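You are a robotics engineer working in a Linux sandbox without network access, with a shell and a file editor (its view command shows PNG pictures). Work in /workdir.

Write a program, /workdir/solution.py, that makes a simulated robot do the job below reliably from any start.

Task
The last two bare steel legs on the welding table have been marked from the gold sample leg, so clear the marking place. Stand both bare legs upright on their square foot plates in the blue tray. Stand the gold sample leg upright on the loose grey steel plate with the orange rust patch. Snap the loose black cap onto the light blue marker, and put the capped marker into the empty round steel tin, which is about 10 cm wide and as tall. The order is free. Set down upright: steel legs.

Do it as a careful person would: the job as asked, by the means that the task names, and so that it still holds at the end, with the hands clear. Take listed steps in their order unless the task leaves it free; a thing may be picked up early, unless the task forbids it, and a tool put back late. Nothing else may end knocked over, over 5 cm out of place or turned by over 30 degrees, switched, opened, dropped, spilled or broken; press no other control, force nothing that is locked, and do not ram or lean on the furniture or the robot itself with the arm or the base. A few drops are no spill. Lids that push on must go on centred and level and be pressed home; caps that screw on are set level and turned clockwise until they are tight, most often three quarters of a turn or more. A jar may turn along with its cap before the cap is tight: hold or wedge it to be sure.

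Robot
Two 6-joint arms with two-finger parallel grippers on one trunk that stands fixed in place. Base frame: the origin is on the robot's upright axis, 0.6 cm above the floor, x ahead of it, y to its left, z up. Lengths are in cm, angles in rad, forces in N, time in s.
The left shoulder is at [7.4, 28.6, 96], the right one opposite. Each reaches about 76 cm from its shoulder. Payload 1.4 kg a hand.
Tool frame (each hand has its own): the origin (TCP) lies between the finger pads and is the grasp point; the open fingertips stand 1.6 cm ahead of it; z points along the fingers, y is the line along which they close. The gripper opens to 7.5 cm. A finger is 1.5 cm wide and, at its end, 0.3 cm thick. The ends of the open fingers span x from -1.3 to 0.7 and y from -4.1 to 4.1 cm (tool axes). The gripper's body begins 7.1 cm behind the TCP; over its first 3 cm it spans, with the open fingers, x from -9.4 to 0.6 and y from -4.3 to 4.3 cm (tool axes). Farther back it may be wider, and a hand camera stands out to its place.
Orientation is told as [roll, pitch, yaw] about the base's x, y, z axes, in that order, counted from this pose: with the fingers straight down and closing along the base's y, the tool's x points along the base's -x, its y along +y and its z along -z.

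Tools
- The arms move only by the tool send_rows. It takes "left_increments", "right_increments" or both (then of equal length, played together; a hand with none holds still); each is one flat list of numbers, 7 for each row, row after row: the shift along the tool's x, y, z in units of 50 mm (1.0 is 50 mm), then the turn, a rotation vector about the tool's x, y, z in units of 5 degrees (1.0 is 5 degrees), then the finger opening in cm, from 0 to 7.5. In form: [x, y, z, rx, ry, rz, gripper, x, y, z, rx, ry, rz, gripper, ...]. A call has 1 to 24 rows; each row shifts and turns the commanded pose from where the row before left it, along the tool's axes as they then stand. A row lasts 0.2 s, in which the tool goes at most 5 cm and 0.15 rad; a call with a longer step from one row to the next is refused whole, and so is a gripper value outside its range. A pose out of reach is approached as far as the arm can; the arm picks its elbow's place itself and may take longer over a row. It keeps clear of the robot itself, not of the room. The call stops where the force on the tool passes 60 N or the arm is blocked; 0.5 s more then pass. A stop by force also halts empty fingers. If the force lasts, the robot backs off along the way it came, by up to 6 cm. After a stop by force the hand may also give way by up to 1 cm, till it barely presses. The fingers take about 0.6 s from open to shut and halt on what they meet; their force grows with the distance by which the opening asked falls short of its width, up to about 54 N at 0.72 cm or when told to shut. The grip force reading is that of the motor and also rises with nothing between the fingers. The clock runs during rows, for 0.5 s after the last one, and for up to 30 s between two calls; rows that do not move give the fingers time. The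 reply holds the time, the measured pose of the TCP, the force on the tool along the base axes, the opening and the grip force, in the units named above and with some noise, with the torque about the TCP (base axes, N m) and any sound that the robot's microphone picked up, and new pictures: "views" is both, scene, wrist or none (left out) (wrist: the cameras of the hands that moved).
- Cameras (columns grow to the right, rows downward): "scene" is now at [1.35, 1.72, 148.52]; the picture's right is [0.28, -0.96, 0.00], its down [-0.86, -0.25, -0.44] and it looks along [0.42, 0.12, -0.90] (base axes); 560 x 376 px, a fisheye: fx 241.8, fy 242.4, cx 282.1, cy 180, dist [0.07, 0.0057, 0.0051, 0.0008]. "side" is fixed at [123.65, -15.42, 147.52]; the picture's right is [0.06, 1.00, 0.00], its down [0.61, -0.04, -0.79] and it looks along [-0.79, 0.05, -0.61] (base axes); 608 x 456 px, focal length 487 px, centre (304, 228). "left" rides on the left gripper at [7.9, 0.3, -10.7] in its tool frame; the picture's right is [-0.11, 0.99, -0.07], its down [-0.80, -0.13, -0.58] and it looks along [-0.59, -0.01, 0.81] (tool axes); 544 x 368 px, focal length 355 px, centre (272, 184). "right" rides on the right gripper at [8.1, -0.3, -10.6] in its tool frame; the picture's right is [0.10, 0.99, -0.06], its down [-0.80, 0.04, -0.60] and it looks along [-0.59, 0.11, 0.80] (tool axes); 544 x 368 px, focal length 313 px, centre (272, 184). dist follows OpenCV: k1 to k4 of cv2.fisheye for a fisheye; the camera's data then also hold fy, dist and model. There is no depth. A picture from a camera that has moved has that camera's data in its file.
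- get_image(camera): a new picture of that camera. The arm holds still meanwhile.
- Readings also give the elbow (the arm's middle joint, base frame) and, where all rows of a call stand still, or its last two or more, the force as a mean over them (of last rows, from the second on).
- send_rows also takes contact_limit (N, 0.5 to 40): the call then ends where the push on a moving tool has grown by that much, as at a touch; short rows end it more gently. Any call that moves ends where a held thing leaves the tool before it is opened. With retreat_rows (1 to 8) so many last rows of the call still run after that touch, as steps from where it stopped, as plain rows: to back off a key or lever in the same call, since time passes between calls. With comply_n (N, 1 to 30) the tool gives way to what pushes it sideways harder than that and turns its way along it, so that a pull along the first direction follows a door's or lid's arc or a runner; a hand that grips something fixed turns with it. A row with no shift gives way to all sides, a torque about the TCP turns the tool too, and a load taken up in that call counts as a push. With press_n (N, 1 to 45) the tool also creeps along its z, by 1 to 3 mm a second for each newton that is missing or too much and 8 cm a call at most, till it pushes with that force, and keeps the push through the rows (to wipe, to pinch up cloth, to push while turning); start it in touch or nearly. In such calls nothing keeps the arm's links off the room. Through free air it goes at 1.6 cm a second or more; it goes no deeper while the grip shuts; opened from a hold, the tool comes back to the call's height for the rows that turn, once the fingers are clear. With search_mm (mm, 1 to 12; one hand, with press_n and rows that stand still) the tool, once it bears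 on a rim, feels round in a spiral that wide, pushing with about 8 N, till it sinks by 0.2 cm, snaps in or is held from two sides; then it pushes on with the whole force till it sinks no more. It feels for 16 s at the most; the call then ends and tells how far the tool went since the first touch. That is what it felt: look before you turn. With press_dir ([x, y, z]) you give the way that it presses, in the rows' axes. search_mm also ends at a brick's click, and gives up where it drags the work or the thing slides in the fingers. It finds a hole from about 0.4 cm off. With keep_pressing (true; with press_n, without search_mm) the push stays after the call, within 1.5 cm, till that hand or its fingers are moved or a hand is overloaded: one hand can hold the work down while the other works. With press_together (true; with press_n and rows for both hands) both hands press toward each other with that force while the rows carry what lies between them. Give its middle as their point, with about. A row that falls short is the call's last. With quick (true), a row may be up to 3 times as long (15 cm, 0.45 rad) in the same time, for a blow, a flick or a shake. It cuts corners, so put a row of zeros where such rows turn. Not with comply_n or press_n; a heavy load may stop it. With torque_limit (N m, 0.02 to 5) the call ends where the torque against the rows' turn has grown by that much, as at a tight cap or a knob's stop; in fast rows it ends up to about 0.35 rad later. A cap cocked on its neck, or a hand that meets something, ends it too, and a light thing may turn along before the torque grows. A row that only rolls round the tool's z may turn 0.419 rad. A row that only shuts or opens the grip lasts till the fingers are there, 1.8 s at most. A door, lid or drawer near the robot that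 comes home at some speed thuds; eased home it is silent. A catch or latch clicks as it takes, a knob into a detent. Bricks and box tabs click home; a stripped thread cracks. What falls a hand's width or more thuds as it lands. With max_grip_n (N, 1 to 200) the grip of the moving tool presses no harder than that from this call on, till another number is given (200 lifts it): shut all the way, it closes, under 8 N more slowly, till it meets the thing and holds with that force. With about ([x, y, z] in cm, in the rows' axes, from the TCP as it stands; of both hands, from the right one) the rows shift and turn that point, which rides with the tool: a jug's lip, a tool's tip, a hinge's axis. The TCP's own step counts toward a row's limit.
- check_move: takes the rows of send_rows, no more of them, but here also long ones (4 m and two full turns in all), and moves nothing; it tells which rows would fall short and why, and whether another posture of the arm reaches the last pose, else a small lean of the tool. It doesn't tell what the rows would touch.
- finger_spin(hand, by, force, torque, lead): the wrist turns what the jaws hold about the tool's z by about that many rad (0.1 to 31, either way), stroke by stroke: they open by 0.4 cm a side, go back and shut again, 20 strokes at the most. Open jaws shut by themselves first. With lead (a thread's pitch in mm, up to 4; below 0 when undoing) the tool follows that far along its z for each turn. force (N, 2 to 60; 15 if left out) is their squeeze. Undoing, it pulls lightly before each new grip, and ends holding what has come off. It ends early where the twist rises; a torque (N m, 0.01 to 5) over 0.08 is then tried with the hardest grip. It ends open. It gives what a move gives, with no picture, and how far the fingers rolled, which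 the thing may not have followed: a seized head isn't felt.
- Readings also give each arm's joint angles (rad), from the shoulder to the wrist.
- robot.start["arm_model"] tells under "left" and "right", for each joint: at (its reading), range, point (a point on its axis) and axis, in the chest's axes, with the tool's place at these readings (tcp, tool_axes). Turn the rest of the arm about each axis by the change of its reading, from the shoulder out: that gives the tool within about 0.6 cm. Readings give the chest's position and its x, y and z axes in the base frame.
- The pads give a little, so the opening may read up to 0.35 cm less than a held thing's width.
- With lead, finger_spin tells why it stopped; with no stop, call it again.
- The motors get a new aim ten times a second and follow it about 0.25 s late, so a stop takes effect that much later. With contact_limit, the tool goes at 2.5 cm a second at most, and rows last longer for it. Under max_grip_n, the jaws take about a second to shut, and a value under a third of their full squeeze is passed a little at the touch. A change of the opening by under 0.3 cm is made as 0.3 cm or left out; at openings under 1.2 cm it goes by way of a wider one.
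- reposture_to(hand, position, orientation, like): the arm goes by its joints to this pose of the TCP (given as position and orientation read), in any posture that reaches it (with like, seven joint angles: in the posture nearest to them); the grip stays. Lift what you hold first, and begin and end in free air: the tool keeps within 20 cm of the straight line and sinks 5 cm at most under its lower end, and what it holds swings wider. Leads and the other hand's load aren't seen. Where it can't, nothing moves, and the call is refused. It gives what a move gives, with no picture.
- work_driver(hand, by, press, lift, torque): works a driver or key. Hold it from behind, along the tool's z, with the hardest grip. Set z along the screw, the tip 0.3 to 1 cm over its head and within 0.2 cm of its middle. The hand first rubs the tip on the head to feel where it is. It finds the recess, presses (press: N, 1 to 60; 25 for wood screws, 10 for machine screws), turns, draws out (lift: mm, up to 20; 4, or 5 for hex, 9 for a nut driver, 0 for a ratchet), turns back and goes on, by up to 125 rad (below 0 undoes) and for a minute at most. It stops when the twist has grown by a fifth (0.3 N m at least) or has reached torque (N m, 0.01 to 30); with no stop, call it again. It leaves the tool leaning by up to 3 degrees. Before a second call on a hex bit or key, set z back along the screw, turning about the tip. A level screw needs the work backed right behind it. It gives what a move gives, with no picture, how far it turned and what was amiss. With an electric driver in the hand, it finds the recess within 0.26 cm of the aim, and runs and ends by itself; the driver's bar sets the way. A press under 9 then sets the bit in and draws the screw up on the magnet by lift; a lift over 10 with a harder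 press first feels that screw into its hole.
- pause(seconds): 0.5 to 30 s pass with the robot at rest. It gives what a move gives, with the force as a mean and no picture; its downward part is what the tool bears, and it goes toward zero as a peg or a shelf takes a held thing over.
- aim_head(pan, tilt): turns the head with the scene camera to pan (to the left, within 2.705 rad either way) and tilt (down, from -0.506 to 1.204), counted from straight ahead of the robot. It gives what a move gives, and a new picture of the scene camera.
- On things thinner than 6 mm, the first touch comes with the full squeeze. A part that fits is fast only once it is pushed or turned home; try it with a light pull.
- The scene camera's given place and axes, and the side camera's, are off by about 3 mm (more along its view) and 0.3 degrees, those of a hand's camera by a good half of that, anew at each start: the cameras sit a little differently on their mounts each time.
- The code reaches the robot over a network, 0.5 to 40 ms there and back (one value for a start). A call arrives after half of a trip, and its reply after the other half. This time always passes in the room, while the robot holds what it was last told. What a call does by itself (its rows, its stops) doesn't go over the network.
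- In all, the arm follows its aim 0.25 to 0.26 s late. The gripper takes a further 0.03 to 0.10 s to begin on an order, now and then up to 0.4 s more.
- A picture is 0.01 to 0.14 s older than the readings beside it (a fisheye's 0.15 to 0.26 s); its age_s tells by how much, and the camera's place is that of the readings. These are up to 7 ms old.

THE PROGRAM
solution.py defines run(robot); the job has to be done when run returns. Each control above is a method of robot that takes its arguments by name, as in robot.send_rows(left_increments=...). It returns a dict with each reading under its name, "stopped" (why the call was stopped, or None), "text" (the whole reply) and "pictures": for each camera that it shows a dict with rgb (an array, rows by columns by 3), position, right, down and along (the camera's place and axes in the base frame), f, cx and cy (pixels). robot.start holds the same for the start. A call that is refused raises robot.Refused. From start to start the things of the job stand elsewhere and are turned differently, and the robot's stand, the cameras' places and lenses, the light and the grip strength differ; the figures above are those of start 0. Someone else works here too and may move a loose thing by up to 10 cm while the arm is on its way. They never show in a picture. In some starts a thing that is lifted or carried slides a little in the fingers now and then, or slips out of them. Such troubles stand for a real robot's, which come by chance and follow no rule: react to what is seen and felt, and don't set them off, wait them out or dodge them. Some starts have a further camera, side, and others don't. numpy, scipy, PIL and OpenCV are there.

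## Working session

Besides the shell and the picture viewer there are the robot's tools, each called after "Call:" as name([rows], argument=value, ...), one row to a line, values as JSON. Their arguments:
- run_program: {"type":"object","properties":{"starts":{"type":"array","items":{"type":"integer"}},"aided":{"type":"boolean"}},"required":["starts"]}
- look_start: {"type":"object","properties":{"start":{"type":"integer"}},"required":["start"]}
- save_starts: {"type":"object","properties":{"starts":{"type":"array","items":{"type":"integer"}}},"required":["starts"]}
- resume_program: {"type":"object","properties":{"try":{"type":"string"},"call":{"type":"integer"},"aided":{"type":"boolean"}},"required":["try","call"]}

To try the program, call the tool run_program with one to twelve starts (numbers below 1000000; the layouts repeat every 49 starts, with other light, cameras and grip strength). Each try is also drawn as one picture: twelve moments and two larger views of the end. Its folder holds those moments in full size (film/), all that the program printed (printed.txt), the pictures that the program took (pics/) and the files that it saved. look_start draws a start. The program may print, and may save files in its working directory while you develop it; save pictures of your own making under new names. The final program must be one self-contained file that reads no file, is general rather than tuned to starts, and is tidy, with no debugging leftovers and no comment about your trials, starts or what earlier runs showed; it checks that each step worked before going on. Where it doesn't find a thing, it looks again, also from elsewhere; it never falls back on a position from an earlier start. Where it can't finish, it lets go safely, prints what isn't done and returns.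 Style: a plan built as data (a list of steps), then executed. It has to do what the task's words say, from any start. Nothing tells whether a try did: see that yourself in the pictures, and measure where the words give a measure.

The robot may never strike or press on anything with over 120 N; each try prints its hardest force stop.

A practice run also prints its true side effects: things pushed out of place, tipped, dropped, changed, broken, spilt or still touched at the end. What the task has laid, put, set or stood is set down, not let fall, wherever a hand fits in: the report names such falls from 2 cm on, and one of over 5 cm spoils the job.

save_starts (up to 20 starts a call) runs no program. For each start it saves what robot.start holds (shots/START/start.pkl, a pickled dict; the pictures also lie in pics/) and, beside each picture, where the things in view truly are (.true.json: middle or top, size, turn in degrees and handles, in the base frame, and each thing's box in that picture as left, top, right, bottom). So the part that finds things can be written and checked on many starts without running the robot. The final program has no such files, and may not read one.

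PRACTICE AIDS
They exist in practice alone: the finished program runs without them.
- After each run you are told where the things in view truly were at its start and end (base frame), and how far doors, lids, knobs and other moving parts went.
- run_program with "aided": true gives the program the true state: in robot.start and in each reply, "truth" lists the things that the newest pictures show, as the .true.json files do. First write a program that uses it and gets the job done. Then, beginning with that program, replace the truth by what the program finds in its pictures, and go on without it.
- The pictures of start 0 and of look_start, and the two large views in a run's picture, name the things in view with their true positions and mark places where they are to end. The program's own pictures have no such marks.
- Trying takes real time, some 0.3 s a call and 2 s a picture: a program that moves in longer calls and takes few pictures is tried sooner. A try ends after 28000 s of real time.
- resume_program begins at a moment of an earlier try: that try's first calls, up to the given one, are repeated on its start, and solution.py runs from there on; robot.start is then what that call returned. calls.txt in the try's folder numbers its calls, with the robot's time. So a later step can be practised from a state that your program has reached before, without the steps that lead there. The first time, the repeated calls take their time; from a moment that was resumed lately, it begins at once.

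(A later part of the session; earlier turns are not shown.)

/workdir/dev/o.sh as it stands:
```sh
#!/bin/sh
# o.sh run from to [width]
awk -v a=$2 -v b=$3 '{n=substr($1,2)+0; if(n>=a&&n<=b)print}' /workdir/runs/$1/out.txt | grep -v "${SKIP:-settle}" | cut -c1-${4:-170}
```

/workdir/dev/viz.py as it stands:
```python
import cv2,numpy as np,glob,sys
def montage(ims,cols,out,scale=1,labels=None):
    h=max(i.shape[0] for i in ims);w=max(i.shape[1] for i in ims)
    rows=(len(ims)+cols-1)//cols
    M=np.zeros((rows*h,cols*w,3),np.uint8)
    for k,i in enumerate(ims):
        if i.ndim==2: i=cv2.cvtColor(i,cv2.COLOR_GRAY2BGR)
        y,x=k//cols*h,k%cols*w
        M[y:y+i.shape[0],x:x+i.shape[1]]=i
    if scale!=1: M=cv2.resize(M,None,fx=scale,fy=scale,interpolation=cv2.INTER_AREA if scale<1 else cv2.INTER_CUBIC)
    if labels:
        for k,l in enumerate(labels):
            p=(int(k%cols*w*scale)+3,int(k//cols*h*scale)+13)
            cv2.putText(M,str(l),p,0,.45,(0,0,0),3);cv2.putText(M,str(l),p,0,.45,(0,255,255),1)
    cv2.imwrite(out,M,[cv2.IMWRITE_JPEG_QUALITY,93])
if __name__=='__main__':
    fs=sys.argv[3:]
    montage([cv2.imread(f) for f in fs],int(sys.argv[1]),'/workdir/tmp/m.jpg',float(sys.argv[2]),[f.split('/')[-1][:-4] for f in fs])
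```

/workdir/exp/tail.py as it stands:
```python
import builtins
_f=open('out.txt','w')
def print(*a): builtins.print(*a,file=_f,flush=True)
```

```bash
cd /workdir && cat src/50_scene.py
```

```text
# ---------------------------------------------------------------- the scene

TABLE_GUESS, TABLE_DOUBT = 72.0, 1.5
REACH = 91
HEAD_TILT = 0.95
HEAD_ERROR = (0.3, 0.3, 0.5, 0.006, 0.006, 0.006)
FINGER_HULLS = [np.vstack([grid((0.9, -1), (-0.1, 0.55), [1.9]), grid((1.1, -4.5), (-0.1, 1.0), [-1.2])]),
                np.vstack([grid((1.1, -4.5), (-0.1, 1.0), [-1.2]), grid([1.4], (-0.1, 3), (-4.3, -6.6)),
                           grid([-9.4], (-0.1, 3), (-5.1, -6.6))])]
PALM_CORNERS = grid((-9.4, 0.8), (-4.6, 4.6), (-6.4, -9))
BALL_CORNERS = unit(grid(*[(-1, 0, 1)] * 3))


def best_first(trials):
    return sorted(trials, key=lambda trial: -trial[0])


class Thing:
    """A thing of the job. Its pose is kept from the table top, or from the hand that holds it."""

    def __init__(self, scene, name, kind):
        self.scene, self.name, self.kind = scene, name, kind
        self.slots, self.size = scene.estimate.add(np.ones(6)), scene.estimate.add([0.015])
        self.local = self.holder = self.grasp = self.last_seen = None
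        self.sure, self.right_way_round = False, 0.0

    @property
    def known(self):
        return self.local is not None

    @property
    def heavy(self):
        return self.kind.grip.weight > 0

    @property
    def pose(self):
        return self.pose_in(self.scene.estimate.mean)

    @property
    def place(self):
        return self.pose[:3, 3]

    @property
    def solids(self):
        pose = self.pose
        return [solid.at(pose) for solid in self.kind.solids]

    def pose_in(self, state):
        if self.holder:
            parent = self.holder.pose_at(self.holder.angles, state)
        else:
            parent = frame((TABLE_GUESS + state[..., self.scene.height]) * UP)
        return parent @ self.local @ nudge(state[..., self.slots])

    def lose(self):
        if self.holder:
            self.holder.held = None
        self.local, self.holder, self.sure = None, None, False

    def rests(self, pose, doubt):
        """Note that the thing rests at about this place."""
        self.lose()
        self.local = flat(*pose[:2, 3], self.scene.floor_at(pose[:2, 3]) + self.kind.rest, yaw_of(pose))
        self.scene.estimate.fade(self.slots, (doubt, doubt, 0.04, 0.004, 0.004, doubt / 8), 0)

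    def left(self, doubt):
        """Note that the thing has left the fingers."""
        self.rests(self.pose, doubt)
        self.last_seen = self.pose

    def held_by(self, arm, grasp):
        """Note that the arm holds the thing by this pose of the tool in the thing's frame."""
        self.lose()
        self.local, self.holder, arm.held = inv(grasp), arm, self
        self.grasp = norm(self.kind.grip.grasps - grasp, axis=(1, 2)).argmin()
        self.scene.estimate.fade(self.slots, (0.4, 0.05, 0.12, 0, 0.03, 0.015), 0)

    def slid(self, distance):
        """Note that a leg hangs this much lower in the fingers, as far as its post allows."""
        spare = self.heavy * max(LEG_HEIGHT - inv(self.local)[2, 3], 0)
        self.local = inv(self.holder.pose) @ shifted(self.pose, -min(distance, spare) * UP)

    def unmoved(self, state):
        """Whether the thing would rest where it was last seen or left."""
        return self.last_seen is not None and np.less(apart(self.last_seen, self.pose_in(state)), (1.8, 0.15)).all()

    def weigh_direction(self, evidence):
        """Take in how much a picture speaks for its lying this way round."""
        self.right_way_round = 0.4 * abs(self.right_way_round) + evidence
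        if self.right_way_round < 0:
            self.rests(self.pose @ flat(0, 0, 0, np.pi), 0.3)


@dataclass
class Match:
    """How a thing fits a picture, and the estimate that would follow from it."""
    thing: Thing
    local: np.ndarray
    mean: np.ndarray
    covariance: np.ndarray
    shown: float = 0.0
    merit: float = 0.0
    likeness: float = 0.0

    @property
    def good(self):
        return self.merit > 0.42

    @property
    def weight(self):
        return self.shown * (self.merit - 0.3)

    @property
    def evidence(self):
        """How much edges and colours together speak for its being this thing and no look-alike."""
        return self.shown * max(self.merit + 0.1 * max(self.likeness, 0) - 0.46, -0.08)

    def believe(self):
        estimate = self.thing.scene.estimate
        self.thing.local, estimate.mean, estimate.covariance = self.local, self.mean.copy(), self.covariance.copy()


class Scene:
    """Where the things are, as the pictures have shown them."""

    def __init__(self, link, kinds):
        self.link, self.estimate = link, Estimate()
        self.height = self.estimate.add([TABLE_DOUBT])
        self.head = np.array(link.reading["pictures"]["scene"]["position"])
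        self.ahead = turn(link.reading["head pan, tilt"][0] * UP) @ (55, 0, TABLE_GUESS)
        self.arms = {side: Arm(link, self.estimate, side) for side in SIDES}
        self.mounts = {side: self.estimate.add([0.15] * 3 + [0.003] * 3) for side in SIDES}
        self.mounts["scene"] = self.estimate.add(HEAD_ERROR)
        self.things = {name: Thing(self, name, kind) for name, kind in kinds.items()}

    @property
    def table(self):
        return TABLE_GUESS + self.estimate.mean[self.height[0]]

    def resting(self, but=()):
        return [thing for thing in self.things.values() if thing.known and not thing.holder and thing not in but]

    def middle(self):
        """The middle of the things; till one is found, where the head faced at the start."""
        return np.mean([thing.place for thing in self.resting()] or [self.ahead], 0)

    def solids(self, but=()):
        return TRUNK + [solid for thing in self.things.values() if thing.known and thing not in but
                        for solid in thing.solids]

    def supports_at(self, place):
        foot = np.array([*place[:2], self.table + 0.1])
        return [thing for thing in self.resting() if thing.kind.floor and thing.solids[-1].distance(foot) < 0.2]

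    def floor_at(self, place):
        """How far over the table a thing at this place stands."""
        return max([thing.kind.floor for thing in self.supports_at(place)], default=0)

    def stacked_with(self, thing):
        return [other for other in self.resting(but=[thing])
                if other in self.supports_at(thing.place) or thing in self.supports_at(other.place)]

    def intrudes(self, thing, state):
        """Whether the thing would reach into one whose place is sure."""
        if not thing.kind.grip:
            return False
        solids = [solid for other in self.resting(but=[thing]) if other.sure for solid in other.solids]
        return clearance(carried(thing.pose_in(state)[None], thing.kind.grip.bulk), solids)[0] < -0.62

    def space(self, arm, opening, floor=-np.inf, but=()):
        """The free space for an arm among the things."""
        return Space(arm.kinematics, self.estimate.mean[arm.offsets], self.solids(but), floor, opening)

    def space_now(self, arm, floor):
        """The free space for an arm as it is, with what it holds."""
        space = self.space(arm, max(arm.gap, arm.opening), floor, but=[arm.held])
        if arm.held:
            space.load = carried(arm.held.local, arm.held.kind.grip.balls)
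        return space

    def felt_table(self, arm):
        """Take in that this arm's fingertips rest on the table."""
        _, tilt, lean = hand_turns(arm.pose)
        angles, drop = arm.angles, fingertip_drop(tilt) + abs(lean) * arm.gap / 2
        arm.age()
        self.estimate.impose(
            lambda state: arm.pose_at(angles, state)[..., 2, 3:] - drop - TABLE_GUESS - state[..., self.height], 0.15)

    def camera_pose(self, view, state):
        pose = view.told_pose @ nudge(state[..., self.mounts[view.camera]])
        if view.camera in SIDES:
            arm = self.arms[view.camera]
            angles = arm.angles
            pose = arm.pose_at(angles, state) @ inv(arm.kinematics.pose(angles)) @ pose
        return pose

    def relative(self, view, thing, state):
        """From the thing's frame, at its true size, to the camera's."""
        sizing = 1 + state[..., None, thing.size] * (1, 1, 1, 0)
        return inv(self.camera_pose(view, state)) @ thing.pose_in(state) * sizing

    def face(self, place):
        pan, tilt = self.link.reading["head pan, tilt"]
        wanted = float(np.arctan2(place[1], place[0]))
        if abs(pan - wanted) > 0.45 or abs(tilt - HEAD_TILT) > 0.1:
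            self.link.call("aim_head", pan=wanted, tilt=HEAD_TILT)
            self.estimate.fade(self.mounts["scene"], HEAD_ERROR, 0.9)

    def view(self, camera, in_front=()):
        """A new picture, with the robot's own parts left out, except behind the things known to be in front."""
        if camera == "scene":
            self.face(in_front[-1].place if in_front else self.middle())
        view = View(camera, self.link.call("get_image", camera=camera)["pictures"][camera])
        to_camera = inv(self.camera_pose(view, self.estimate.mean))
        own = self.arms.get(camera)
        for near in (False, True):
            for arm in (arm for arm in self.arms.values() if (arm is own) == near):
                arm.age()
                fingers = [(hull + (0, arm.gap / 2, 0)) * (1, sign, 1) for hull in FINGER_HULLS for sign in (-1, 1)]
                for corners in fingers + [PALM_CORNERS]:
                    view.mark(apply(to_camera @ arm.pose, corners))
                for ball in arm.balls(PALM_BALLS)[:6 if near else None]:
                    view.mark(apply(to_camera, ball[:3] + min(ball[3], 5) * BALL_CORNERS))
            for thing in (thing for thing in in_front if (thing.holder is own) == near):
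                length, width, _ = thing.kind.solids[0].half + (0.4 if near else 1.0)
                start = -length if near else inv(thing.local)[0, 3] + 1.6
                corners = grid((start, length), (-width, width), (-width, width))
                view.mark(apply(to_camera @ thing.pose, corners), free=1)
        top = apply(to_camera, self.middle() + grid(span(40, 2), span(40, 2), [0]))
        top = top[view.shows(top) & ~SHELF.at(to_camera).hides(top, np.zeros(3))]
        if len(top):
            view.table_colour = np.median(sample(view.colour, view.pixels(top)), 0)
        return view

    def edges(self, view, thing, state):
        """The thing's edges that nothing else hides, and how many its whole outline has."""
        to_thing = inv(thing.pose_in(state))
        eye = (to_thing @ self.camera_pose(view, state))[:3, 3]
        outline = thing.kind.outline(eye)
        return unhidden(outline, [solid.at(to_thing) for solid in self.solids(but=[thing])], eye), len(outline)

    def align(self, view, things, state):
        """The likely state in which these things' outlines lie best on the picture's edges."""
        parts, directions = [], []
        for thing in things:
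            edges, relative = self.edges(view, thing, state)[0], self.relative(view, thing, state)
            edges = edges[(abs(view.pixels(apply(relative, edges.mean(1))) - view.centre) < view.centre + 30).all(1)]
            if len(edges):
                parts.append((thing, edges.mean(1)))
                directions.extend(view.direction(apply(relative, edges)))
        if len(directions) < 8:
            return state

        def middles(states):
            return np.concatenate([apply(self.relative(view, thing, states), points) for thing, points in parts], -2)

        return self.estimate.explore(state, lambda states: view.pixels(middles(states)),
                                     lambda states, sharp: view.response(middles(states), directions, sharp).sum(-1))

    def match(self, view, thing, state):
        """Fit one thing to the picture, beginning near this state."""
        match = Match(thing, thing.local, self.align(view, [thing], state), self.estimate.covariance)
        edges, whole = self.edges(view, thing, match.mean)
        middles = edges.mean(1)
        for reach in (3, 2, 1.5, 1.5):
            relative = self.relative(view, thing, match.mean)
            seen = apply(relative, edges)
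            shown = view.shows(seen.mean(1)).sum()
            if shown < 8:
                return match
            normals, shifts, clear = view.trace(seen, reach)
            slopes = self.estimate.slopes(
                lambda states: view.pixels(apply(self.relative(view, thing, states), middles)), match.mean)
            noise = 0.4 + 0.04 * view.focal[0] / norm(seen.mean(1), axis=1)
            fitting = clear / (1 + (shifts / (reach * noise)) ** 4)
            weights = np.sqrt(fitting * min(1, 20 / shown)) / noise
            match.mean, match.covariance = self.estimate.weigh(
                match.mean, (dot(slopes, normals) * weights).T, shifts * weights)
        support = fitting + view.response(seen.mean(1), view.direction(seen), True)
        match.shown, match.likeness = shown / whole, view.likeness(thing.kind, relative)
        match.merit = support.sum() / 2 / (shown + 3) + 0.06 * match.likeness + 0.04 * thing.unmoved(match.mean)
        return match

    def check(self, view, things=None):
        """Bring the estimate up to date with a picture; tells how these things, or all resting ones, match it."""
        things = things or self.resting()
        for thing in self.resting():
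            self.estimate.loosen(thing.slots, (0.08, 0.08, 0, 0, 0, 0.01))
        state = self.align(view, things, self.estimate.mean)
        matches = {thing: self.match(view, thing, state) for thing in things}
        for thing in sorted(matches, key=lambda thing: -matches[thing].merit * matches[thing].shown):
            if matches[thing].shown:
                matches[thing] = self.match(view, thing, state)
            if matches[thing].good:
                matches[thing].believe()
                state = self.estimate.mean
        return matches

    def guesses(self, view, thing, around, radius, rivals):
        """Scores and poses, best first, where the picture looks most like the thing, clear of the rivals."""
        kind, camera = thing.kind, self.camera_pose(view, self.estimate.mean)
        step = 0.4 if view.camera in SIDES else 0.7
        places = grid(around[0] + span(radius, step), around[1] + span(radius, step), [self.table + kind.rest])
        reach = np.min([norm(places - arm.kinematics.base, axis=1) for arm in self.arms.values()], 0)
        places = places[(reach < REACH) & (norm((places - around)[:, :2], axis=1) < radius)]
        places = places[view.shows(apply(inv(camera), places)) & ~SHELF.hides(places, camera[:3, 3])]
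        for rival in rivals:
            places = places[norm(places - rival.place, axis=1) > rival.kind.core + kind.core]
        first = replace(kind, cues=kind.cues[:1])
        likeness = [view.likeness(first, inv(camera) @ shifted(flat(0, 0, 0, yaw), places))
                    for yaw in np.arange(0, kind.period, 0.5)]
        places = places[np.max(likeness, 0) > 0.2]
        tiles, tile_of = np.unique(places // (17 * step), axis=0, return_inverse=True)
        rough = best_first(trial for tile in range(len(tiles)) for trial in best_first(
            view.scan(kind, camera, places[tile_of == tile], np.arange(0, kind.period, 0.3 * step), False))[:10])
        shifts, turns = step * grid(span(1.2, 0.3), span(1.2, 0.3), [0]), step * span(0.2, 0.1)
        fine = [best_first(view.scan(kind, camera, pose[:3, 3] + shifts, yaw_of(pose) + turns, True))[0]
                for _, pose in rough[:80]]
        found = []
        for score, pose in best_first((score - 0.003 * norm(pose[:3, 3] - around), pose) for score, pose in fine):
            if all(norm((pose - better)[:3, 3]) > radius / 8 for _, better in found):
                found.append((score, pose))
        return found

    def seek(self, view, thing, around, radius, match=None):
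        """Look for a better place for the thing than this match gives it; tells the best match."""
        before = Match(thing, thing.local, self.estimate.mean.copy(), self.estimate.covariance.copy())
        twins = [other for other in self.resting(but=[thing]) if other.kind.outline is thing.kind.outline]
        best, sure, least = before, thing.sure, match.weight + 0.03 if match else 0
        starts = [(pose, 1.0) for _, pose in self.guesses(view, thing, around, radius, twins)[:4]]
        if thing.last_seen is not None and not (match and match.good and thing.unmoved(match.mean)):
            starts += [(thing.last_seen, doubt) for doubt in (0.7, 3.0)]
        for pose, doubt in starts:
            if before.local is not None:
                known = yaw_of(before.local)
                pose = flat(*pose[:3, 3], known + wrap(yaw_of(pose) - known, thing.kind.period))
            thing.rests(pose, doubt)
            trial = self.match(view, thing, self.estimate.mean)
            free = all(apart(twin.pose, thing.pose_in(trial.mean))[0] > 8 for twin in twins)
            if (trial.merit > 0.46 and trial.shown > (0.55 if match else 0.3) and trial.weight > least
                    and free and not self.intrudes(thing, trial.mean)):
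                best, sure, least = trial, False, trial.weight
        best.believe()
        thing.sure = sure
        return match if match and best is before else best

    def update(self, camera, wanted=None):
        """Take a picture and follow the things in it, also where they have been moved, singly or as a stack."""
        view = self.view(camera)
        matches = self.check(view)
        for thing in matches:
            match, stack, before = matches[thing], self.stacked_with(thing), thing.pose
            waits = any(other.kind is TRAY and not matches[other].good for other in stack)
            if thing is wanted or match.shown > 0.5 and match.merit < 0.4 and not waits:
                match = matches[thing] = self.seek(view, thing, thing.place, 14, match)
            for other in stack if apart(before, thing.pose)[0] > 1.5 else ():
                if not matches[other].good:
                    other.rests(thing.pose @ inv(before) @ other.pose, 0.8)
                    other.last_seen = other.pose
                    matches.update(self.check(view, [other]))
            if thing.kind is CAP and match.good and match.shown > 0.9:
                relative = self.relative(view, thing, self.estimate.mean)
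                if relative[2, 3] < 45:
                    thing.weigh_direction(view.taper(relative))
        return matches
```

```bash
cd /workdir && sh dev/o.sh 030_start359 273 400 150 | grep -v "check scene\|check right\|check left" | head -50; ls runs/030_start359 | head -80 | tr '\n' ' '; python3 dev/viz.py 2 1.0 runs/030_start359/v152_left.jpg runs/030_start359/v197_scene.jpg runs/030_start359/v198_right.jpg runs/030_start359/v211_right.jpg
```

```text
[273 662] PRINT snap the cap onto the marker: the marker isn't seen before the cap
[273 662] > put left 
[284 689]     left touch 3.0 5.5 -> True at [38.17  7.49 72.64] htl [-0.88  0.56  0.  ] err [ 0.18 -0.16  0.08] lift 0.0 gap 1.22
[286 692]     left fingers 4.0 -> None at [38.67  7.93 72.71] htl [-0.87  0.56  0.02] err [0.68 0.29 0.15] lift 0.0 gap 4.01
[288 695] > put right 
[302 728]     right touch 3.0 5.5 -> True at [ 51.86 -23.69  73.05] htl [-0.58  0.39 -0.01] err [-0.3  -0.08  0.08] lift 0.0 gap 1.43
[304 731]     right fingers 4.0 -> None at [ 52.14 -23.57  73.04] htl [-0.58  0.4   0.  ] err [-0.02  0.04  0.07] lift 0.0 gap 4.05
[310 746] > calibrate left
[314 759] > calibrate right
[321 783] > cap_marker
[321 783] > locate marker
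[323 787]   seek moved marker by [3.1  0.01] to [37.72  7.86 71.82]
[323 787]   seek right z71.2 tray 63% 0.59/10 e0.6/0 | marker 100% 0.63/8 e0.4/179 | first 70% 0.55/-2 e0.6/0 | plate 37% 0.58/4 e0.4/0
[329 811] > locate cap
[334 832]     taper 1.2  e0.5/0
[334 832] > take left marker 
[350 873]     left touch 0.8 -> True at [34.59 11.73 72.65] htl [-0.88  0.57 -0.  ] err [ 0.18 -0.11  0.11] lift 0.0 gap 3.98
[351 875]     left fingers 0 -> None at [34.52 11.77 72.75] htl [-0.88  0.57 -0.  ] err [ 0.18 -0.12  0.11] lift 0.0 gap 1.22
[353 879] > take right cap 
[358 904]     taper 1.4  e0.4/0
[366 916]     right touch 0.8 -> True at [ 52.13 -23.42  72.91] htl [-0.58  0.55 -0.  ] err [-0.07  0.    0.1 ] lift 0.0 gap 4.01
[367 918]     right fingers 0 -> None at [ 52.14 -23.34  72.86] htl [-0.58  0.55 -0.  ] err [-0.06  0.08  0.07] lift 0.0 gap 1.56
calls.txt film film.png log.pkl out.txt pics printed.txt solution.py v006_scene.jpg v007_scene.jpg v011_left.jpg v018_right.jpg v020_right.jpg v022_right.jpg v024_right.jpg v029_left.jpg v034_right.jpg v039_left.jpg v041_left.jpg v046_right.jpg v049_right.jpg v055_left.jpg v057_left.jpg v073_left.jpg v074_scene.jpg v087_left.jpg v089_left.jpg v091_left.jpg v093_left.jpg v099_right.jpg v106_left.jpg v129_left.jpg v130_scene.jpg v142_left.jpg v144_left.jpg v146_left.jpg v148_left.jpg v150_left.jpg v152_left.jpg v172_right.jpg v197_scene.jpg v198_right.jpg v202_scene.jpg v203_right.jpg v207_scene.jpg v208_right.jpg v210_scene.jpg v211_right.jpg v223_scene.jpg v224_right.jpg v232_scene.jpg v233_right.jpg v237_scene.jpg v238_right.jpg v240_scene.jpg v241_right.jpg v254_scene.jpg v255_right.jpg v263_scene.jpg v264_right.jpg v268_scene.jpg v269_right.jpg v272_scene.jpg v273_right.jpg v288_left.jpg v306_right.jpg v310_scene.jpg v314_left.jpg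 v321_right.jpg v323_right.jpg v329_left.jpg v334_right.jpg v340_left.jpg v358_right.jpg v379_scene.jpg v380_right.jpg v385_scene.jpg v386_right.jpg v389_scene.jpg v390_right.jpg 
```

```bash
cd /workdir && cat src/70_look.py
```

```text
# ---------------------------------------------------------------- going and looking

SIGHT = unit(np.array([0, -0.24, 1]))
LOW_CARRY, HIGH_CARRY = 2.0, 4.5


def swung_out(arm, reach, azimuth, tilt=0.25):
    """A pose of the tool a little over the shoulder's height; the azimuth counts away from the other arm."""
    base = flat(*arm.kinematics.base, np.sign(arm.kinematics.base[1]) * azimuth)
    return base @ hand_pose((reach, 0, 5), 0, tilt)


class Worker:
    """Moves the hands about, looks for things, and takes them up and sets them down."""

    def __init__(self, robot, kinds):
        self.link = Link(robot)
        self.scene = Scene(self.link, kinds)
        self.planner = Planner(self.scene)
        self.arms = self.planner.arms

    def travel(self, arm, goal):
        thing, start = arm.held, arm.aim
        floor = self.scene.table + (0 if self.planner.ground else OVER_ALL)
        space, heavy = self.scene.space_now(arm, floor), bool(thing and thing.heavy)
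        space.solids += [Cluster(other.balls(hand_balls(other.gap))) for other in self.arms if other is not arm]
        if heavy:
            standing = floor + inv(thing.local)[2, 3]
            start = shifted(start, (max(goal[2, 3], standing + HIGH_CARRY) - start[2, 3]) * UP)
        for gap in (1.8, 1.0) if thing else (5.0, 2.5, 1.0):
            poses = space.route(start, goal, gap, level=heavy)
            if poses is not None and heavy:
                heights = np.where(self.planner.inland(carried(poses, space.load)) > -1.5, LOW_CARRY, HIGH_CARRY)
                return self.carry(arm, replace(space, floor=-np.inf).lowered(poses, standing + heights - 0.3, 2.6))
            if poses is not None:
                return arm.follow(poses[1:])
        self.planner.shunned[arm].append(goal)
        raise Setback(f"there is no free way for the {arm.side} arm")

    def carry(self, arm, poses):
        """Take a leg along the poses, a few at a time. If it catches or the grip changes, it has slid down."""
        arm.move(poses[0])
        for part in np.array_split(poses[1:], (len(poses) + 1) // 3):
            before = arm.aim
            arm.follow(part)
            if arm.grip_changed() or norm(arm.error) > 2.8:
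                arm.follow([*part[::-1], before, *straight(before, shifted(before, 3 * UP), 1)])
                arm.held.slid(3)
                arm.weigh()
                raise Setback(f"the {arm.held.name} slid or caught on something")

    def park(self, but=None):
        """Take the hands out of the way; one that holds a thing stays over the table."""
        for arm in self.arms:
            pose = swung_out(arm, 33, 0.75) if arm.held else swung_out(arm, 26, 2.2)
            if arm is not but and apart(arm.aim, pose)[0] > 5:
                self.travel(arm, pose)

    def go(self, arm, goal):
        self.park(but=arm)
        self.travel(arm, goal)

    def viewpoints(self, arm, target, shunned):
        """Tool poses, high over all things, from which the hand's camera faces the target; with their costs."""
        heading, tilt, height = grid(np.arange(0, 6.2, 0.15), np.arange(-0.3, 0.9, 0.1), (4.5, 8)).T
        poses = hand_pose(np.outer(self.scene.table + OVER_ALL + height, UP), heading, tilt)
        cameras = poses @ arm.camera
        rays = cameras[:, :3, :3] @ SIGHT
        distances = (target[2] - cameras[:, 2, 3]) / rays[:, 2]
        eyes = target - distances[:, None] * rays
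        poses = shifted(poses, eyes - cameras[:, :3, 3])
        costs = self.scene.space_now(arm, self.scene.table + OVER_ALL - 2).strain(poses[:, None]) + 3 * bool(arm.held)
        costs += 0.12 * distances + 0.25 * norm(arm.kinematics.angles(poses) - arm.goal, axis=1)
        blinds = self.scene.solids(but=[thing for thing in self.scene.resting() if norm(thing.place - target) < 4])
        for point in target + ring(3, 3, 0, 6):
            costs += 0.7 * np.any([solid.hides(eyes, point) for solid in blinds], 0)
        for eye in shunned:
            costs += 4 * np.exp(-(norm(eyes - eye, axis=1) / 14) ** 2)
        return poses, costs

    def look_at(self, target, shunned=(), arms=None):
        """Bring a hand's camera to bear on the target, away from the shunned viewpoints; tells which arm."""
        arms = arms or self.arms
        poses, costs = map(np.array, zip(*(self.viewpoints(arm, target, shunned) for arm in arms)))
        choice = cheapest(costs, "place to look from")
        arm = arms[choice[0]]
        arm.opening = 0 if arm.held else OPEN
        self.go(arm, poses[choice])
        return arm

    def confirm(self, thing):
        """Whether a hand's camera shows the whole thing at or near its supposed place.
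        Where it hasn't been seen before, that takes room for it, and one clear look or several fair ones."""
        scene, shunned, evidence = self.scene, [], 0
        least_shown = 0.45 if thing.kind is PLATE and scene.stacked_with(thing) else 0.65
        for attempt in range(4):
            arm = self.look_at(thing.place, shunned)
            before = thing.place
            match = scene.update(arm.side, thing)[thing]
            stayed, state = norm(thing.place - before) < 2.5, scene.estimate.mean
            evidence = stayed * evidence + match.evidence
            if thing.unmoved(state):
                credible = evidence > -0.03
            else:
                credible = evidence > 0.08 and not scene.intrudes(thing, state)
            thing.sure = bool(match.merit > 0.44 and match.shown > least_shown and stayed and credible)
            if thing.sure:
                thing.last_seen = thing.pose
            if thing.sure or attempt and match.merit < 0.38:
                break
            shunned.append((arm.pose @ arm.camera)[:3, 3])
        return thing.sure

    def overviews(self):
        """Pictures from the head. Where the things lie off to one side, the arm on that side
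        hides some of them, so it is then swung across the front."""
        self.park()
        yield self.scene.view("scene")
        for arm in self.arms:
            if not arm.held and self.scene.middle()[1] / arm.kinematics.base[1] > 0.8:
                self.go(arm, swung_out(arm, 55, -1.15, 0.75))
                yield self.scene.view("scene")

    def spot(self, view, thing):
        """Poses, best first, where the head's picture seems to show a thing whose place isn't known."""
        scene, trials = self.scene, []
        for score, pose in scene.guesses(view, thing, scene.middle(), 70, scene.resting())[:7]:
            thing.rests(pose, 1.0)
            trials.append((score + 2 * scene.match(view, thing, scene.estimate.mean).merit, pose))
            thing.lose()
        return [pose for score, pose in best_first(trials)[:3] if score > 0.9]

    def hiding_places(self, views, thing):
        """Places to search, beginning near where the thing was and with those that the head's pictures hide."""
        middle = self.scene.middle()
        places = middle + grid(span(45, 15), span(45, 15), [0])
        places = places[SHELF.distance(places + 8 * UP) > -2]
        around = places[:, None] + ring(8, 8, 0)
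        shown = np.any([view.shows(apply(inv(view.told_pose), around)) for view in views], 0)
        hidden = ~shown | SHELF.hides(around, self.scene.head)
        start = 0.6 * middle if thing.last_seen is None else thing.last_seen[:3, 3]
        return places[np.argsort(norm((places - start)[:, :2], axis=1) - 20 * hidden.mean(1))[:20]]

    def locate(self, thing):
        """Get a close look at the thing: where it was, where the head sees it, or wherever a hand does."""
        self.free_hands(but=[arm.held for arm in self.arms if arm.held and not arm.held.heavy])
        if thing.known and self.confirm(thing):
            return
        thing.lose()
        overviews = []
        for view in self.overviews():
            overviews.append(view)
            for pose in self.spot(view, thing):
                thing.rests(pose, 1.0)
                if self.confirm(thing):
                    return
                thing.lose()
        for place in self.hiding_places(overviews, thing):
            with suppress(Setback):
                view = self.scene.view(self.look_at(place).side)
                self.scene.check(view)
                if self.scene.seek(view, thing, place, 26).good and self.confirm(thing):
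                    return
            thing.lose()
        raise Setback(f"the {thing.name} is nowhere to be seen")

    def overlook(self, view, things):
        """Note those of the things that the head's picture shows."""
        new = [thing for thing in things if not thing.known]
        for thing in new:
            for pose in self.spot(view, thing)[:1]:
                thing.rests(pose, 1.0)
        for thing, match in self.scene.check(view).items():
            if thing in new and match.merit < 0.36:
                thing.lose()

    def calibrate(self, arm):
        """Learn anew how the arm's readings err, from a clear view of the things; tells whether there was one."""
        estimate = self.scene.estimate
        places = [thing.place for thing in self.scene.resting()]
        places.sort(key=lambda place: norm(place - arm.kinematics.base))
        arm.forget()
        for group in filter(None, (places, places[:4], places[:2], places[:1], places[1:2])):
            with suppress(Setback):
                view = self.scene.view(self.look_at(np.mean(group, 0), arms=[arm]).side)
                before = estimate.mean.copy(), estimate.covariance.copy()
                if sum(match.weight for match in self.scene.check(view).values() if match.good) > 0.23:
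                    return True
                estimate.mean, estimate.covariance = before
        return False

    def recalibrate(self):
        if self.planner.ground:
            self.free_hands()
            self.park()
            self.scene.update("scene")
            for arm in self.arms:
                self.calibrate(arm)

    def survey(self):
        """Find the first thing and then all others with the head, and make sure of each with a hand's camera."""
        things = list(self.scene.things.values())
        for view in self.overviews():
            self.overlook(view, things[:1])
            self.overlook(self.scene.view("scene"), things)
        in_doubt = [arm for arm in self.arms if not self.calibrate(arm)]
        for thing in sorted(things, key=lambda thing: not thing.known):
            if not thing.sure:
                self.locate(thing)
        for arm in in_doubt:
            self.calibrate(arm)
        self.planner.note_ground()

    def recheck(self, arm, thing, must_see=True):
        """Refine the thing's place from where the arm stands; a setback if it is no longer there."""
        before = thing.pose
        for camera in (arm.side, "scene"):
            match = self.scene.update(camera)[thing]
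            distance, angle = apart(before, thing.pose)
            if distance > 2.5 or angle > 0.3 and thing.kind.period > 1:
                raise Setback(f"the {thing.name} has moved")
            if match.good or match.shown > 0.2 and match.merit > 0.3 + 0.15 * match.shown:
                return
            faint = thing.kind is PLATE and camera == "scene"
            must_see = must_see or not faint and match.shown > 0.5 and match.merit < 0.22 + 0.15 * match.shown
        if must_see:
            thing.sure = False
            raise Setback(f"the {thing.name} isn't seen in its place")

    def take(self, arm, thing, grasp):
        grip = thing.kind.grip
        arm.opening = grip.opening
        self.go(arm, backed(thing.pose @ grasp))
        self.recheck(arm, thing)
        goal = thing.pose @ grasp
        arm.move(backed(goal, 5))
        arm.move(goal if grip.weight else shifted(goal, 0.8 * UP), 1)
        arm.settle()
        if not grip.weight and arm.touch(0.8):
            self.scene.felt_table(arm)
        arm.fingers(0)
        if not 0.8 < arm.gap < 2.5:
            self.planner.shunned[arm].append(goal)
            self.let_go(arm, grip.opening)
            raise Setback(f"the fingers missed the {thing.name}")
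        thing.held_by(arm, grasp)
        arm.lift_point = apply(thing.local, [grip.balance])[0]
        arm.follow([arm.aim] * 3, grip.weight)
        arm.move(shifted(arm.aim, (LOW_CARRY if grip.weight else LIFT) * UP), 0.7)
        if grip.weight:
            arm.weigh()
            if arm.grip_changed() and arm.touch(0, 5):
                self.let_go(arm, grip.opening)
                raise Setback(f"the {thing.name} slid in the fingers")

    def let_go(self, arm, opening):
        arm.follow([arm.aim] * 3, 0.0)
        arm.unload()
        if arm.held:
            arm.held.left(0.7)
        arm.fingers(opening)
        arm.move(backed(arm.aim), 1)

    def put(self, arm, goals, support=None):
        """Set the held thing down at the best of the goals, which go with the support if that has shifted."""
        thing = arm.held
        grasp = inv(thing.local)
        costs, = self.planner.strain(arm, thing, grasp[None], goals)
        pose = goals.poses[cheapest(costs, f"place for the {thing.name}")]
        self.go(arm, shifted(pose @ grasp, goals.hover * UP))
        if support:
            before = support.pose
            self.recheck(arm, support, must_see=False)
            pose = support.pose @ inv(before) @ pose
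        hover = shifted(pose @ grasp, goals.hover * UP)
        arm.move(hover)
        arm.settle(0.2)
        weight, landed = arm.lift, arm.touch(goals.hover, 5.5)
        excess = thing.place[2] - pose[2, 3]
        if not landed or support and excess > 2.6:
            arm.move(shifted(hover, 2 * UP), lift=weight)
            if landed:
                thing.slid(min(excess, 3))
                support.sure = False
            raise Setback(f"the {thing.name} didn't come down where it should")
        self.let_go(arm, goals.opening or thing.kind.grip.opening)
        self.scene.check(self.scene.view(arm.side))

    def free_hands(self, but=()):
        for arm in self.arms:
            if arm.held and arm.held not in but:
                self.put(arm, self.planner.on_table(arm.held))

    def fetch(self, things, finishes):
        """Get the things into the hands, with grasps that suit what is to come. For each way to go on,
        finishes tells what it costs with each thing, by arm and grasp."""
        self.free_hands(but=things)
        for thing in things:
            thing.sure = False
        for _ in range(4 * len(things)):
            for thing in things:
                if not (thing.holder or thing.sure):
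                    self.locate(thing)
            ways = [list(map(self.planner.choose, things, tables)) for tables in finishes()]
            best, = cheapest(np.array([sum(choice.cost for choice in way) for way in ways]), "fitting grasp")
            due = [choice for choice in ways[best] if choice.stop or not choice.thing.holder]
            if not due:
                return
            choice = min(due, key=lambda choice: not choice.stop)
            if choice.arm.held is not choice.thing:
                self.free_hands(but=[thing for thing in things if thing is not choice.arm.held])
                self.take(choice.arm, choice.thing, choice.grasp)
            if choice.stop:
                self.put(choice.arm, choice.stop)
            elif len(due) == 1:
                return
        raise Setback("no fitting grasp was got")

    def bring(self, thing, goals, support):
        """Put the thing at one of the goals on the support; these are worked out anew as the scene changes."""
        if not (support.sure and thing.holder and thing.heavy):
            self.locate(support)
        self.fetch([thing], lambda: [[self.planner.leaving(thing, goals()).min(-1, initial=np.inf)]])
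        self.put(thing.holder, goals(), support)

    def recover(self):
        """After a setback: note what has left the fingers, and draw the hands back."""
        for arm in self.arms:
            if arm.held and arm.gap < 0.6:
                arm.held.left(1.5)
                arm.unload()
                arm.move(backed(arm.aim, 3))

    def withdraw(self):
        """Set down what is held, on a free place or else right below, and take the hands away."""
        with suppress(Setback):
            self.recover()
            self.free_hands()
        for arm in self.arms:
            with suppress(Setback):
                self.recover()
                if arm.held and arm.touch(arm.held.place[2] - self.scene.table):
                    self.let_go(arm, arm.held.kind.grip.opening)
        with suppress(Setback):
            self.park()
```

View /workdir/tmp/m.jpg

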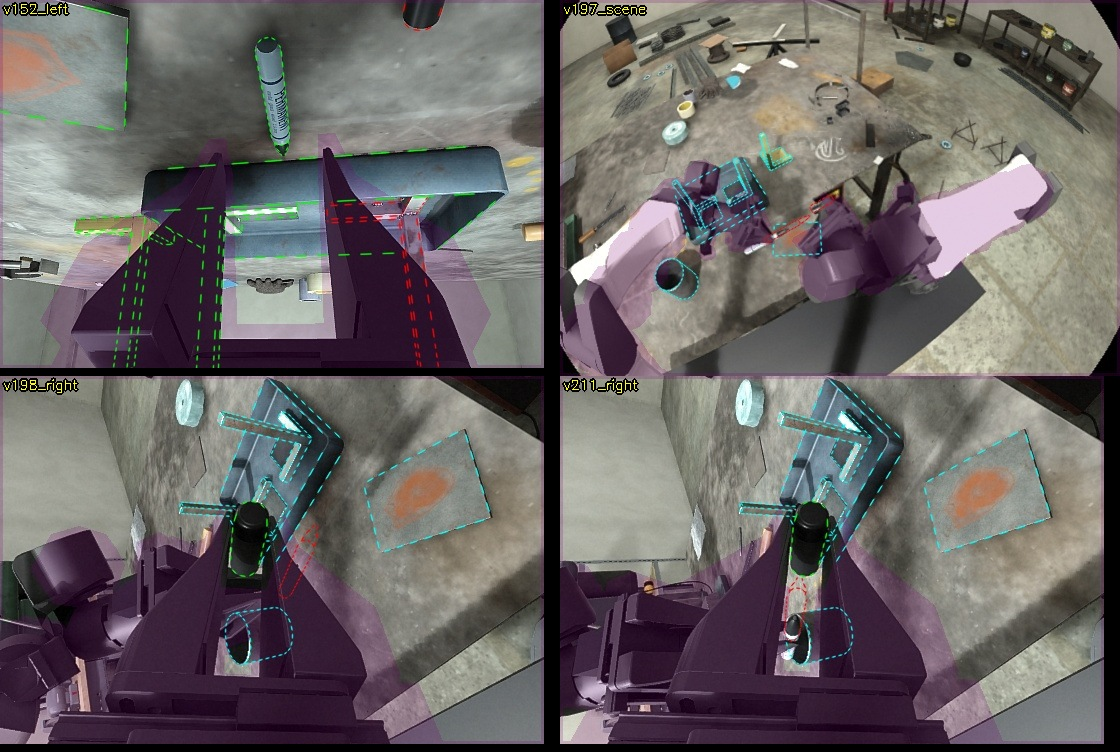

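```bash
cd /workdir && sed -n 160,200p runs/030_start359/calls.txt | cut -c1-200; cat dev/tail.py | head -120
```

```text
160 398.1 s send_rows
161 399.6 s send_rows
162 401.2 s send_rows
163 401.9 s send_rows
164 403.6 s send_rows
165 405.4 s send_rows
166 407.5 s send_rows
167 416.6 s send_rows
168 419.1 s send_rows
169 424.4 s send_rows
170 429.8 s send_rows
171 433.5 s send_rows
172 433.5 s get_image
173 435.5 s send_rows
174 437.6 s send_rows
175 438.8 s send_rows
176 439.9 s send_rows
177 441.0 s send_rows
178 442.4 s send_rows
179 443.5 s send_rows
180 444.6 s send_rows
181 446.1 s send_rows
182 447.7 s send_rows
183 449.2 s send_rows
184 449.9 s send_rows
185 451.7 s send_rows
186 453.4 s send_rows
187 455.5 s send_rows
188 460.9 s send_rows
189 464.8 s send_rows
190 470.5 s send_rows
191 475.0 s send_rows
192 480.4 s send_rows
193 484.3 s send_rows
194 487.6 s send_rows
195 488.7 s send_rows
196 490.3 s aim_head
197 490.4 s get_image
198 490.9 s get_image
199 496.1 s send_rows
200 497.3 s send_rows


# ================================================================ development only
import builtins,pickle,time,traceback
np.set_printoptions(precision=2,suppress=True,linewidth=200)
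_f=open('out.txt','w');_T={};_L=[];_S={'n':0,'t':0,'v':0}
def dbg(*a): builtins.print('[%d %.0f]'%(_S['n'],_S['t']),*a,file=_f,flush=True)
def print(*a):
    dbg('PRINT',*a);_S['p']=_S.get('p',0)+1
    if a[0].startswith(('Not done','All steps')): builtins.print(_S['p']-1,'setbacks;',a[0][:90])
_call=Link.call
def call(s,name,**k):
    if _S['n']>850: raise RuntimeError('too many calls')
    r=_call(s,name,**k);_S['n']+=1;_S['t']=s.reading['time']
    for t in r.get('truth') or []:
        if 'centre' in t or 'top' in t: _T[t['name']]={'tilt':0,'centre':t.get('top'),**t,'n':_S['n']}
    _L.append((name,k,r))
    if r.get('heard'): dbg('HEARD',r['heard'],_S.get('F'))
    if r.get('stopped'): dbg('STOP',r['stopped'])
    if 'out of reach' in r['text']: dbg('SHORT',[l for l in r['text'].split('\n') if 'out of reach' in l][0][-120:])
    return r
Link.call=call
def terr(t):
    N={'blue tray':['blue steel tray'],'gold leg':['gold sample leg'],'tin':['quench tin'],'cap':['marker cap']}.get(t.name,['fresh steel leg','marked steel leg'] if 'bare' in t.name else [t.name])
    C=[_T[n] for n in N if n in _T]
    if not C or not t.known: return ''
    c=min(C,key=lambda c:norm(t.place[:2]-c['centre'][:2]));y=np.radians(c['yaw'])+('marker' in c['name'])*np.pi/2
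    return ' e%.1f/%d'%(norm(t.place[:2]-c['centre'][:2]),np.degrees(wrap(yaw_of(t.pose)-y,t.kind.period if t.name!='cap' else 2*np.pi)))+('t%d'%c['tilt'] if c['tilt'] not in(0,90) else '')
def sn(t): return t.name.split()[0 if 'leg' in t.name else -1]
_view=Scene.view
def view(s,camera,*a):
    v=_view(s,camera,*a);v.rgb=s.link.reading['pictures'][camera]['rgb'];v.n=_S['n'];_S['view']=v;return v
Scene.view=view
def draw(s,v,M,tag):
    dbg(tag,v.camera,'z%.1f'%s.table,' | '.join('%s %d%% %.2f/%d%s%s'%(sn(t),100*m.shown,m.merit,round(10*float(m.likeness)),'' if m.good else '!!',terr(t)) for t,m in M.items() if m.shown))
    im=np.ascontiguousarray(np.asarray(v.rgb,np.uint8)[...,::-1]);im[v.free<.5]=im[v.free<.5]*.8+np.float32([25,0,25])
    for t in s.things.values():
        if not t.known: continue
        col=(255,255,0) if t not in M else (0,255,0) if M[t].good else (0,0,255)
        for q in v.pixels(apply(s.relative(v,t,s.estimate.mean),s.edges(v,t,s.estimate.mean)[0])):
            q=q*.5+q.mean(0)*.5
            if abs(q).max()<2000: cv2.line(im,*[tuple(x) for x in np.round(q*16).astype(int)],col,1,cv2.LINE_AA,4)
    cv2.imwrite('v%03d_%s.jpg'%(v.n,v.camera),im)
_check=Scene.check
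def check(s,v,*a):
    M=_check(s,v,*a);draw(s,v,M,'check');v.M=M;return M
Scene.check=check
_seek=Scene.seek
def seek(s,v,t,around,radius,match=None):
    p=t.pose if t.known else None;m=_seek(s,v,t,around,radius,match)
    if m is not match and m.good: dbg('  seek moved',t.name,'by',np.array(apart(p,t.pose)) if p is not None else '','to',t.place);draw(s,v,{**getattr(v,'M',{}),t:m},'  seek')
    return m
Scene.seek=seek
def short(x): return x.name if isinstance(x,Thing) else x.side if isinstance(x,Arm) else str(x) if isinstance(x,(int,float,np.integer,bool)) else ''
def traced(cls,name,after=False):
    f=getattr(cls,name)
    def g(s,*a,**k):
        if not after: dbg('>',name,*map(short,a))
        r=f(s,*a,**k)
        if after: dbg('   ',s.side,name,*map(short,a),'->',r,'at',s.pose[:3,3],'htl',np.array(hand_turns(s.pose)),'err',(s.pose-s.aim)[:3,3],'lift %.1f gap %.2f'%(s.lift,s.gap))
        return r
    setattr(cls,name,g)
for n in ('take','put','locate','calibrate'): traced(Worker,n)
for n in ('stand','cap_marker','stow_marker'): traced(Job,n)
for n in ('touch','fingers','weigh','settle'): traced(Arm,n,True)
def tell(J,tag,pic=True):
    if not _T: return dbg('    est',tag,'%.2f'%J.distance)
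    if pic: J.scene.link.call('get_image',camera='scene')
    a,b=_T['marker'],_T['marker cap'];R=J.cap.pose[:3,:3];t=np.subtract(a['centre'],b['centre'])@R;e=(J.marker.place-J.cap.place)@R
    dbg('    TRUE',tag,t,'est-true',e-t,'' if a['n']==b['n']==_S['n'] else 'STALE')
def told(name):
    f=getattr(Joint,name)
    def g(s,*a):
        n=_S['n'];r=None
        try: r=f(s,*a);return r
        finally: tell(s,name+' %d %s off %.2f'%(_S['n']-n,r,norm(s.offset)))
    setattr(Joint,name,g)
for n in ('enter','press'): told(n)
_cf=Joint.cap_follows
def cf(s):
    O=[s.offset]
    def mv(*a): Arm.move(s.arm,*a);O.append(s.offset)
    s.arm.move=mv
    try: r=_cf(s)
    finally: del s.arm.move
    dbg('    FOLLOWS',r,'%.2f'%norm(O[1]-O[0]),*O,'%.2f'%s.distance);return r
Joint.cap_follows=cf
_sq=Joint.squeeze
def sq(s,f,*a): _S['F']=f;_sq(s,f,*a);dbg('      squeeze',f,'%.2f'%s.distance,*[(1000*(x.angles-x.goal)).round() for x in (s.arm,s.cap.holder)])
Joint.squeeze=sq
_carry=Worker.carry
def carry(s,arm,poses):
    E=[]
    def follow(p,lift=None): Arm.follow(arm,p,lift);E.append('%.1f/%.1f'%(arm.held.place[2]-s.scene.table,norm(arm.error)))
    arm.follow=follow
    try: return _carry(s,arm,poses)
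    finally: del arm.follow;dbg('    carry',*E)
Worker.carry=carry
_lb=View.light_blue_in
def lb(s,p): r=_lb(s,p);dbg('    blue %.2f'%r);return r
View.light_blue_in=lb
_wd=Thing.weigh_direction
def wd(s,e): _wd(s,e);dbg('    taper %.1f'%e,terr(s))
Thing.weigh_direction=wd
_run=run
def run(robot):
    t0=time.process_time();_L.append(('start',{},robot.start))
    try: _run(robot)
    except Exception: dbg(traceback.format_exc());raise
    finally: pickle.dump(_L,open('log.pkl','wb'));dbg('cpu %.0f'%(time.process_time()-t0))
def quick(robot):
    _L.append(('start',{},robot.start))
    job=Job(robot)
    for t in robot.start.get('truth') or []:
        if 'centre' in t: _T[t['name']]=t
    job.park();job.link.call("aim_head", pan=0.0, tilt=0.95);job.link.call("get_image",camera="scene")
    N={'blue tray':'blue steel tray','gold leg':'gold sample leg','tin':'quench tin','cap':'marker cap','first bare leg':'fresh steel leg','second bare leg':'marked steel leg'}
    sc=job.scene
    for n,t in sc.things.items():
        c=_T[N.get(n,n)];t.rests(flat(*c['centre'],np.radians(c['yaw'])+('marker' in c['name'])*np.pi/2),.3);t.sure=True
```

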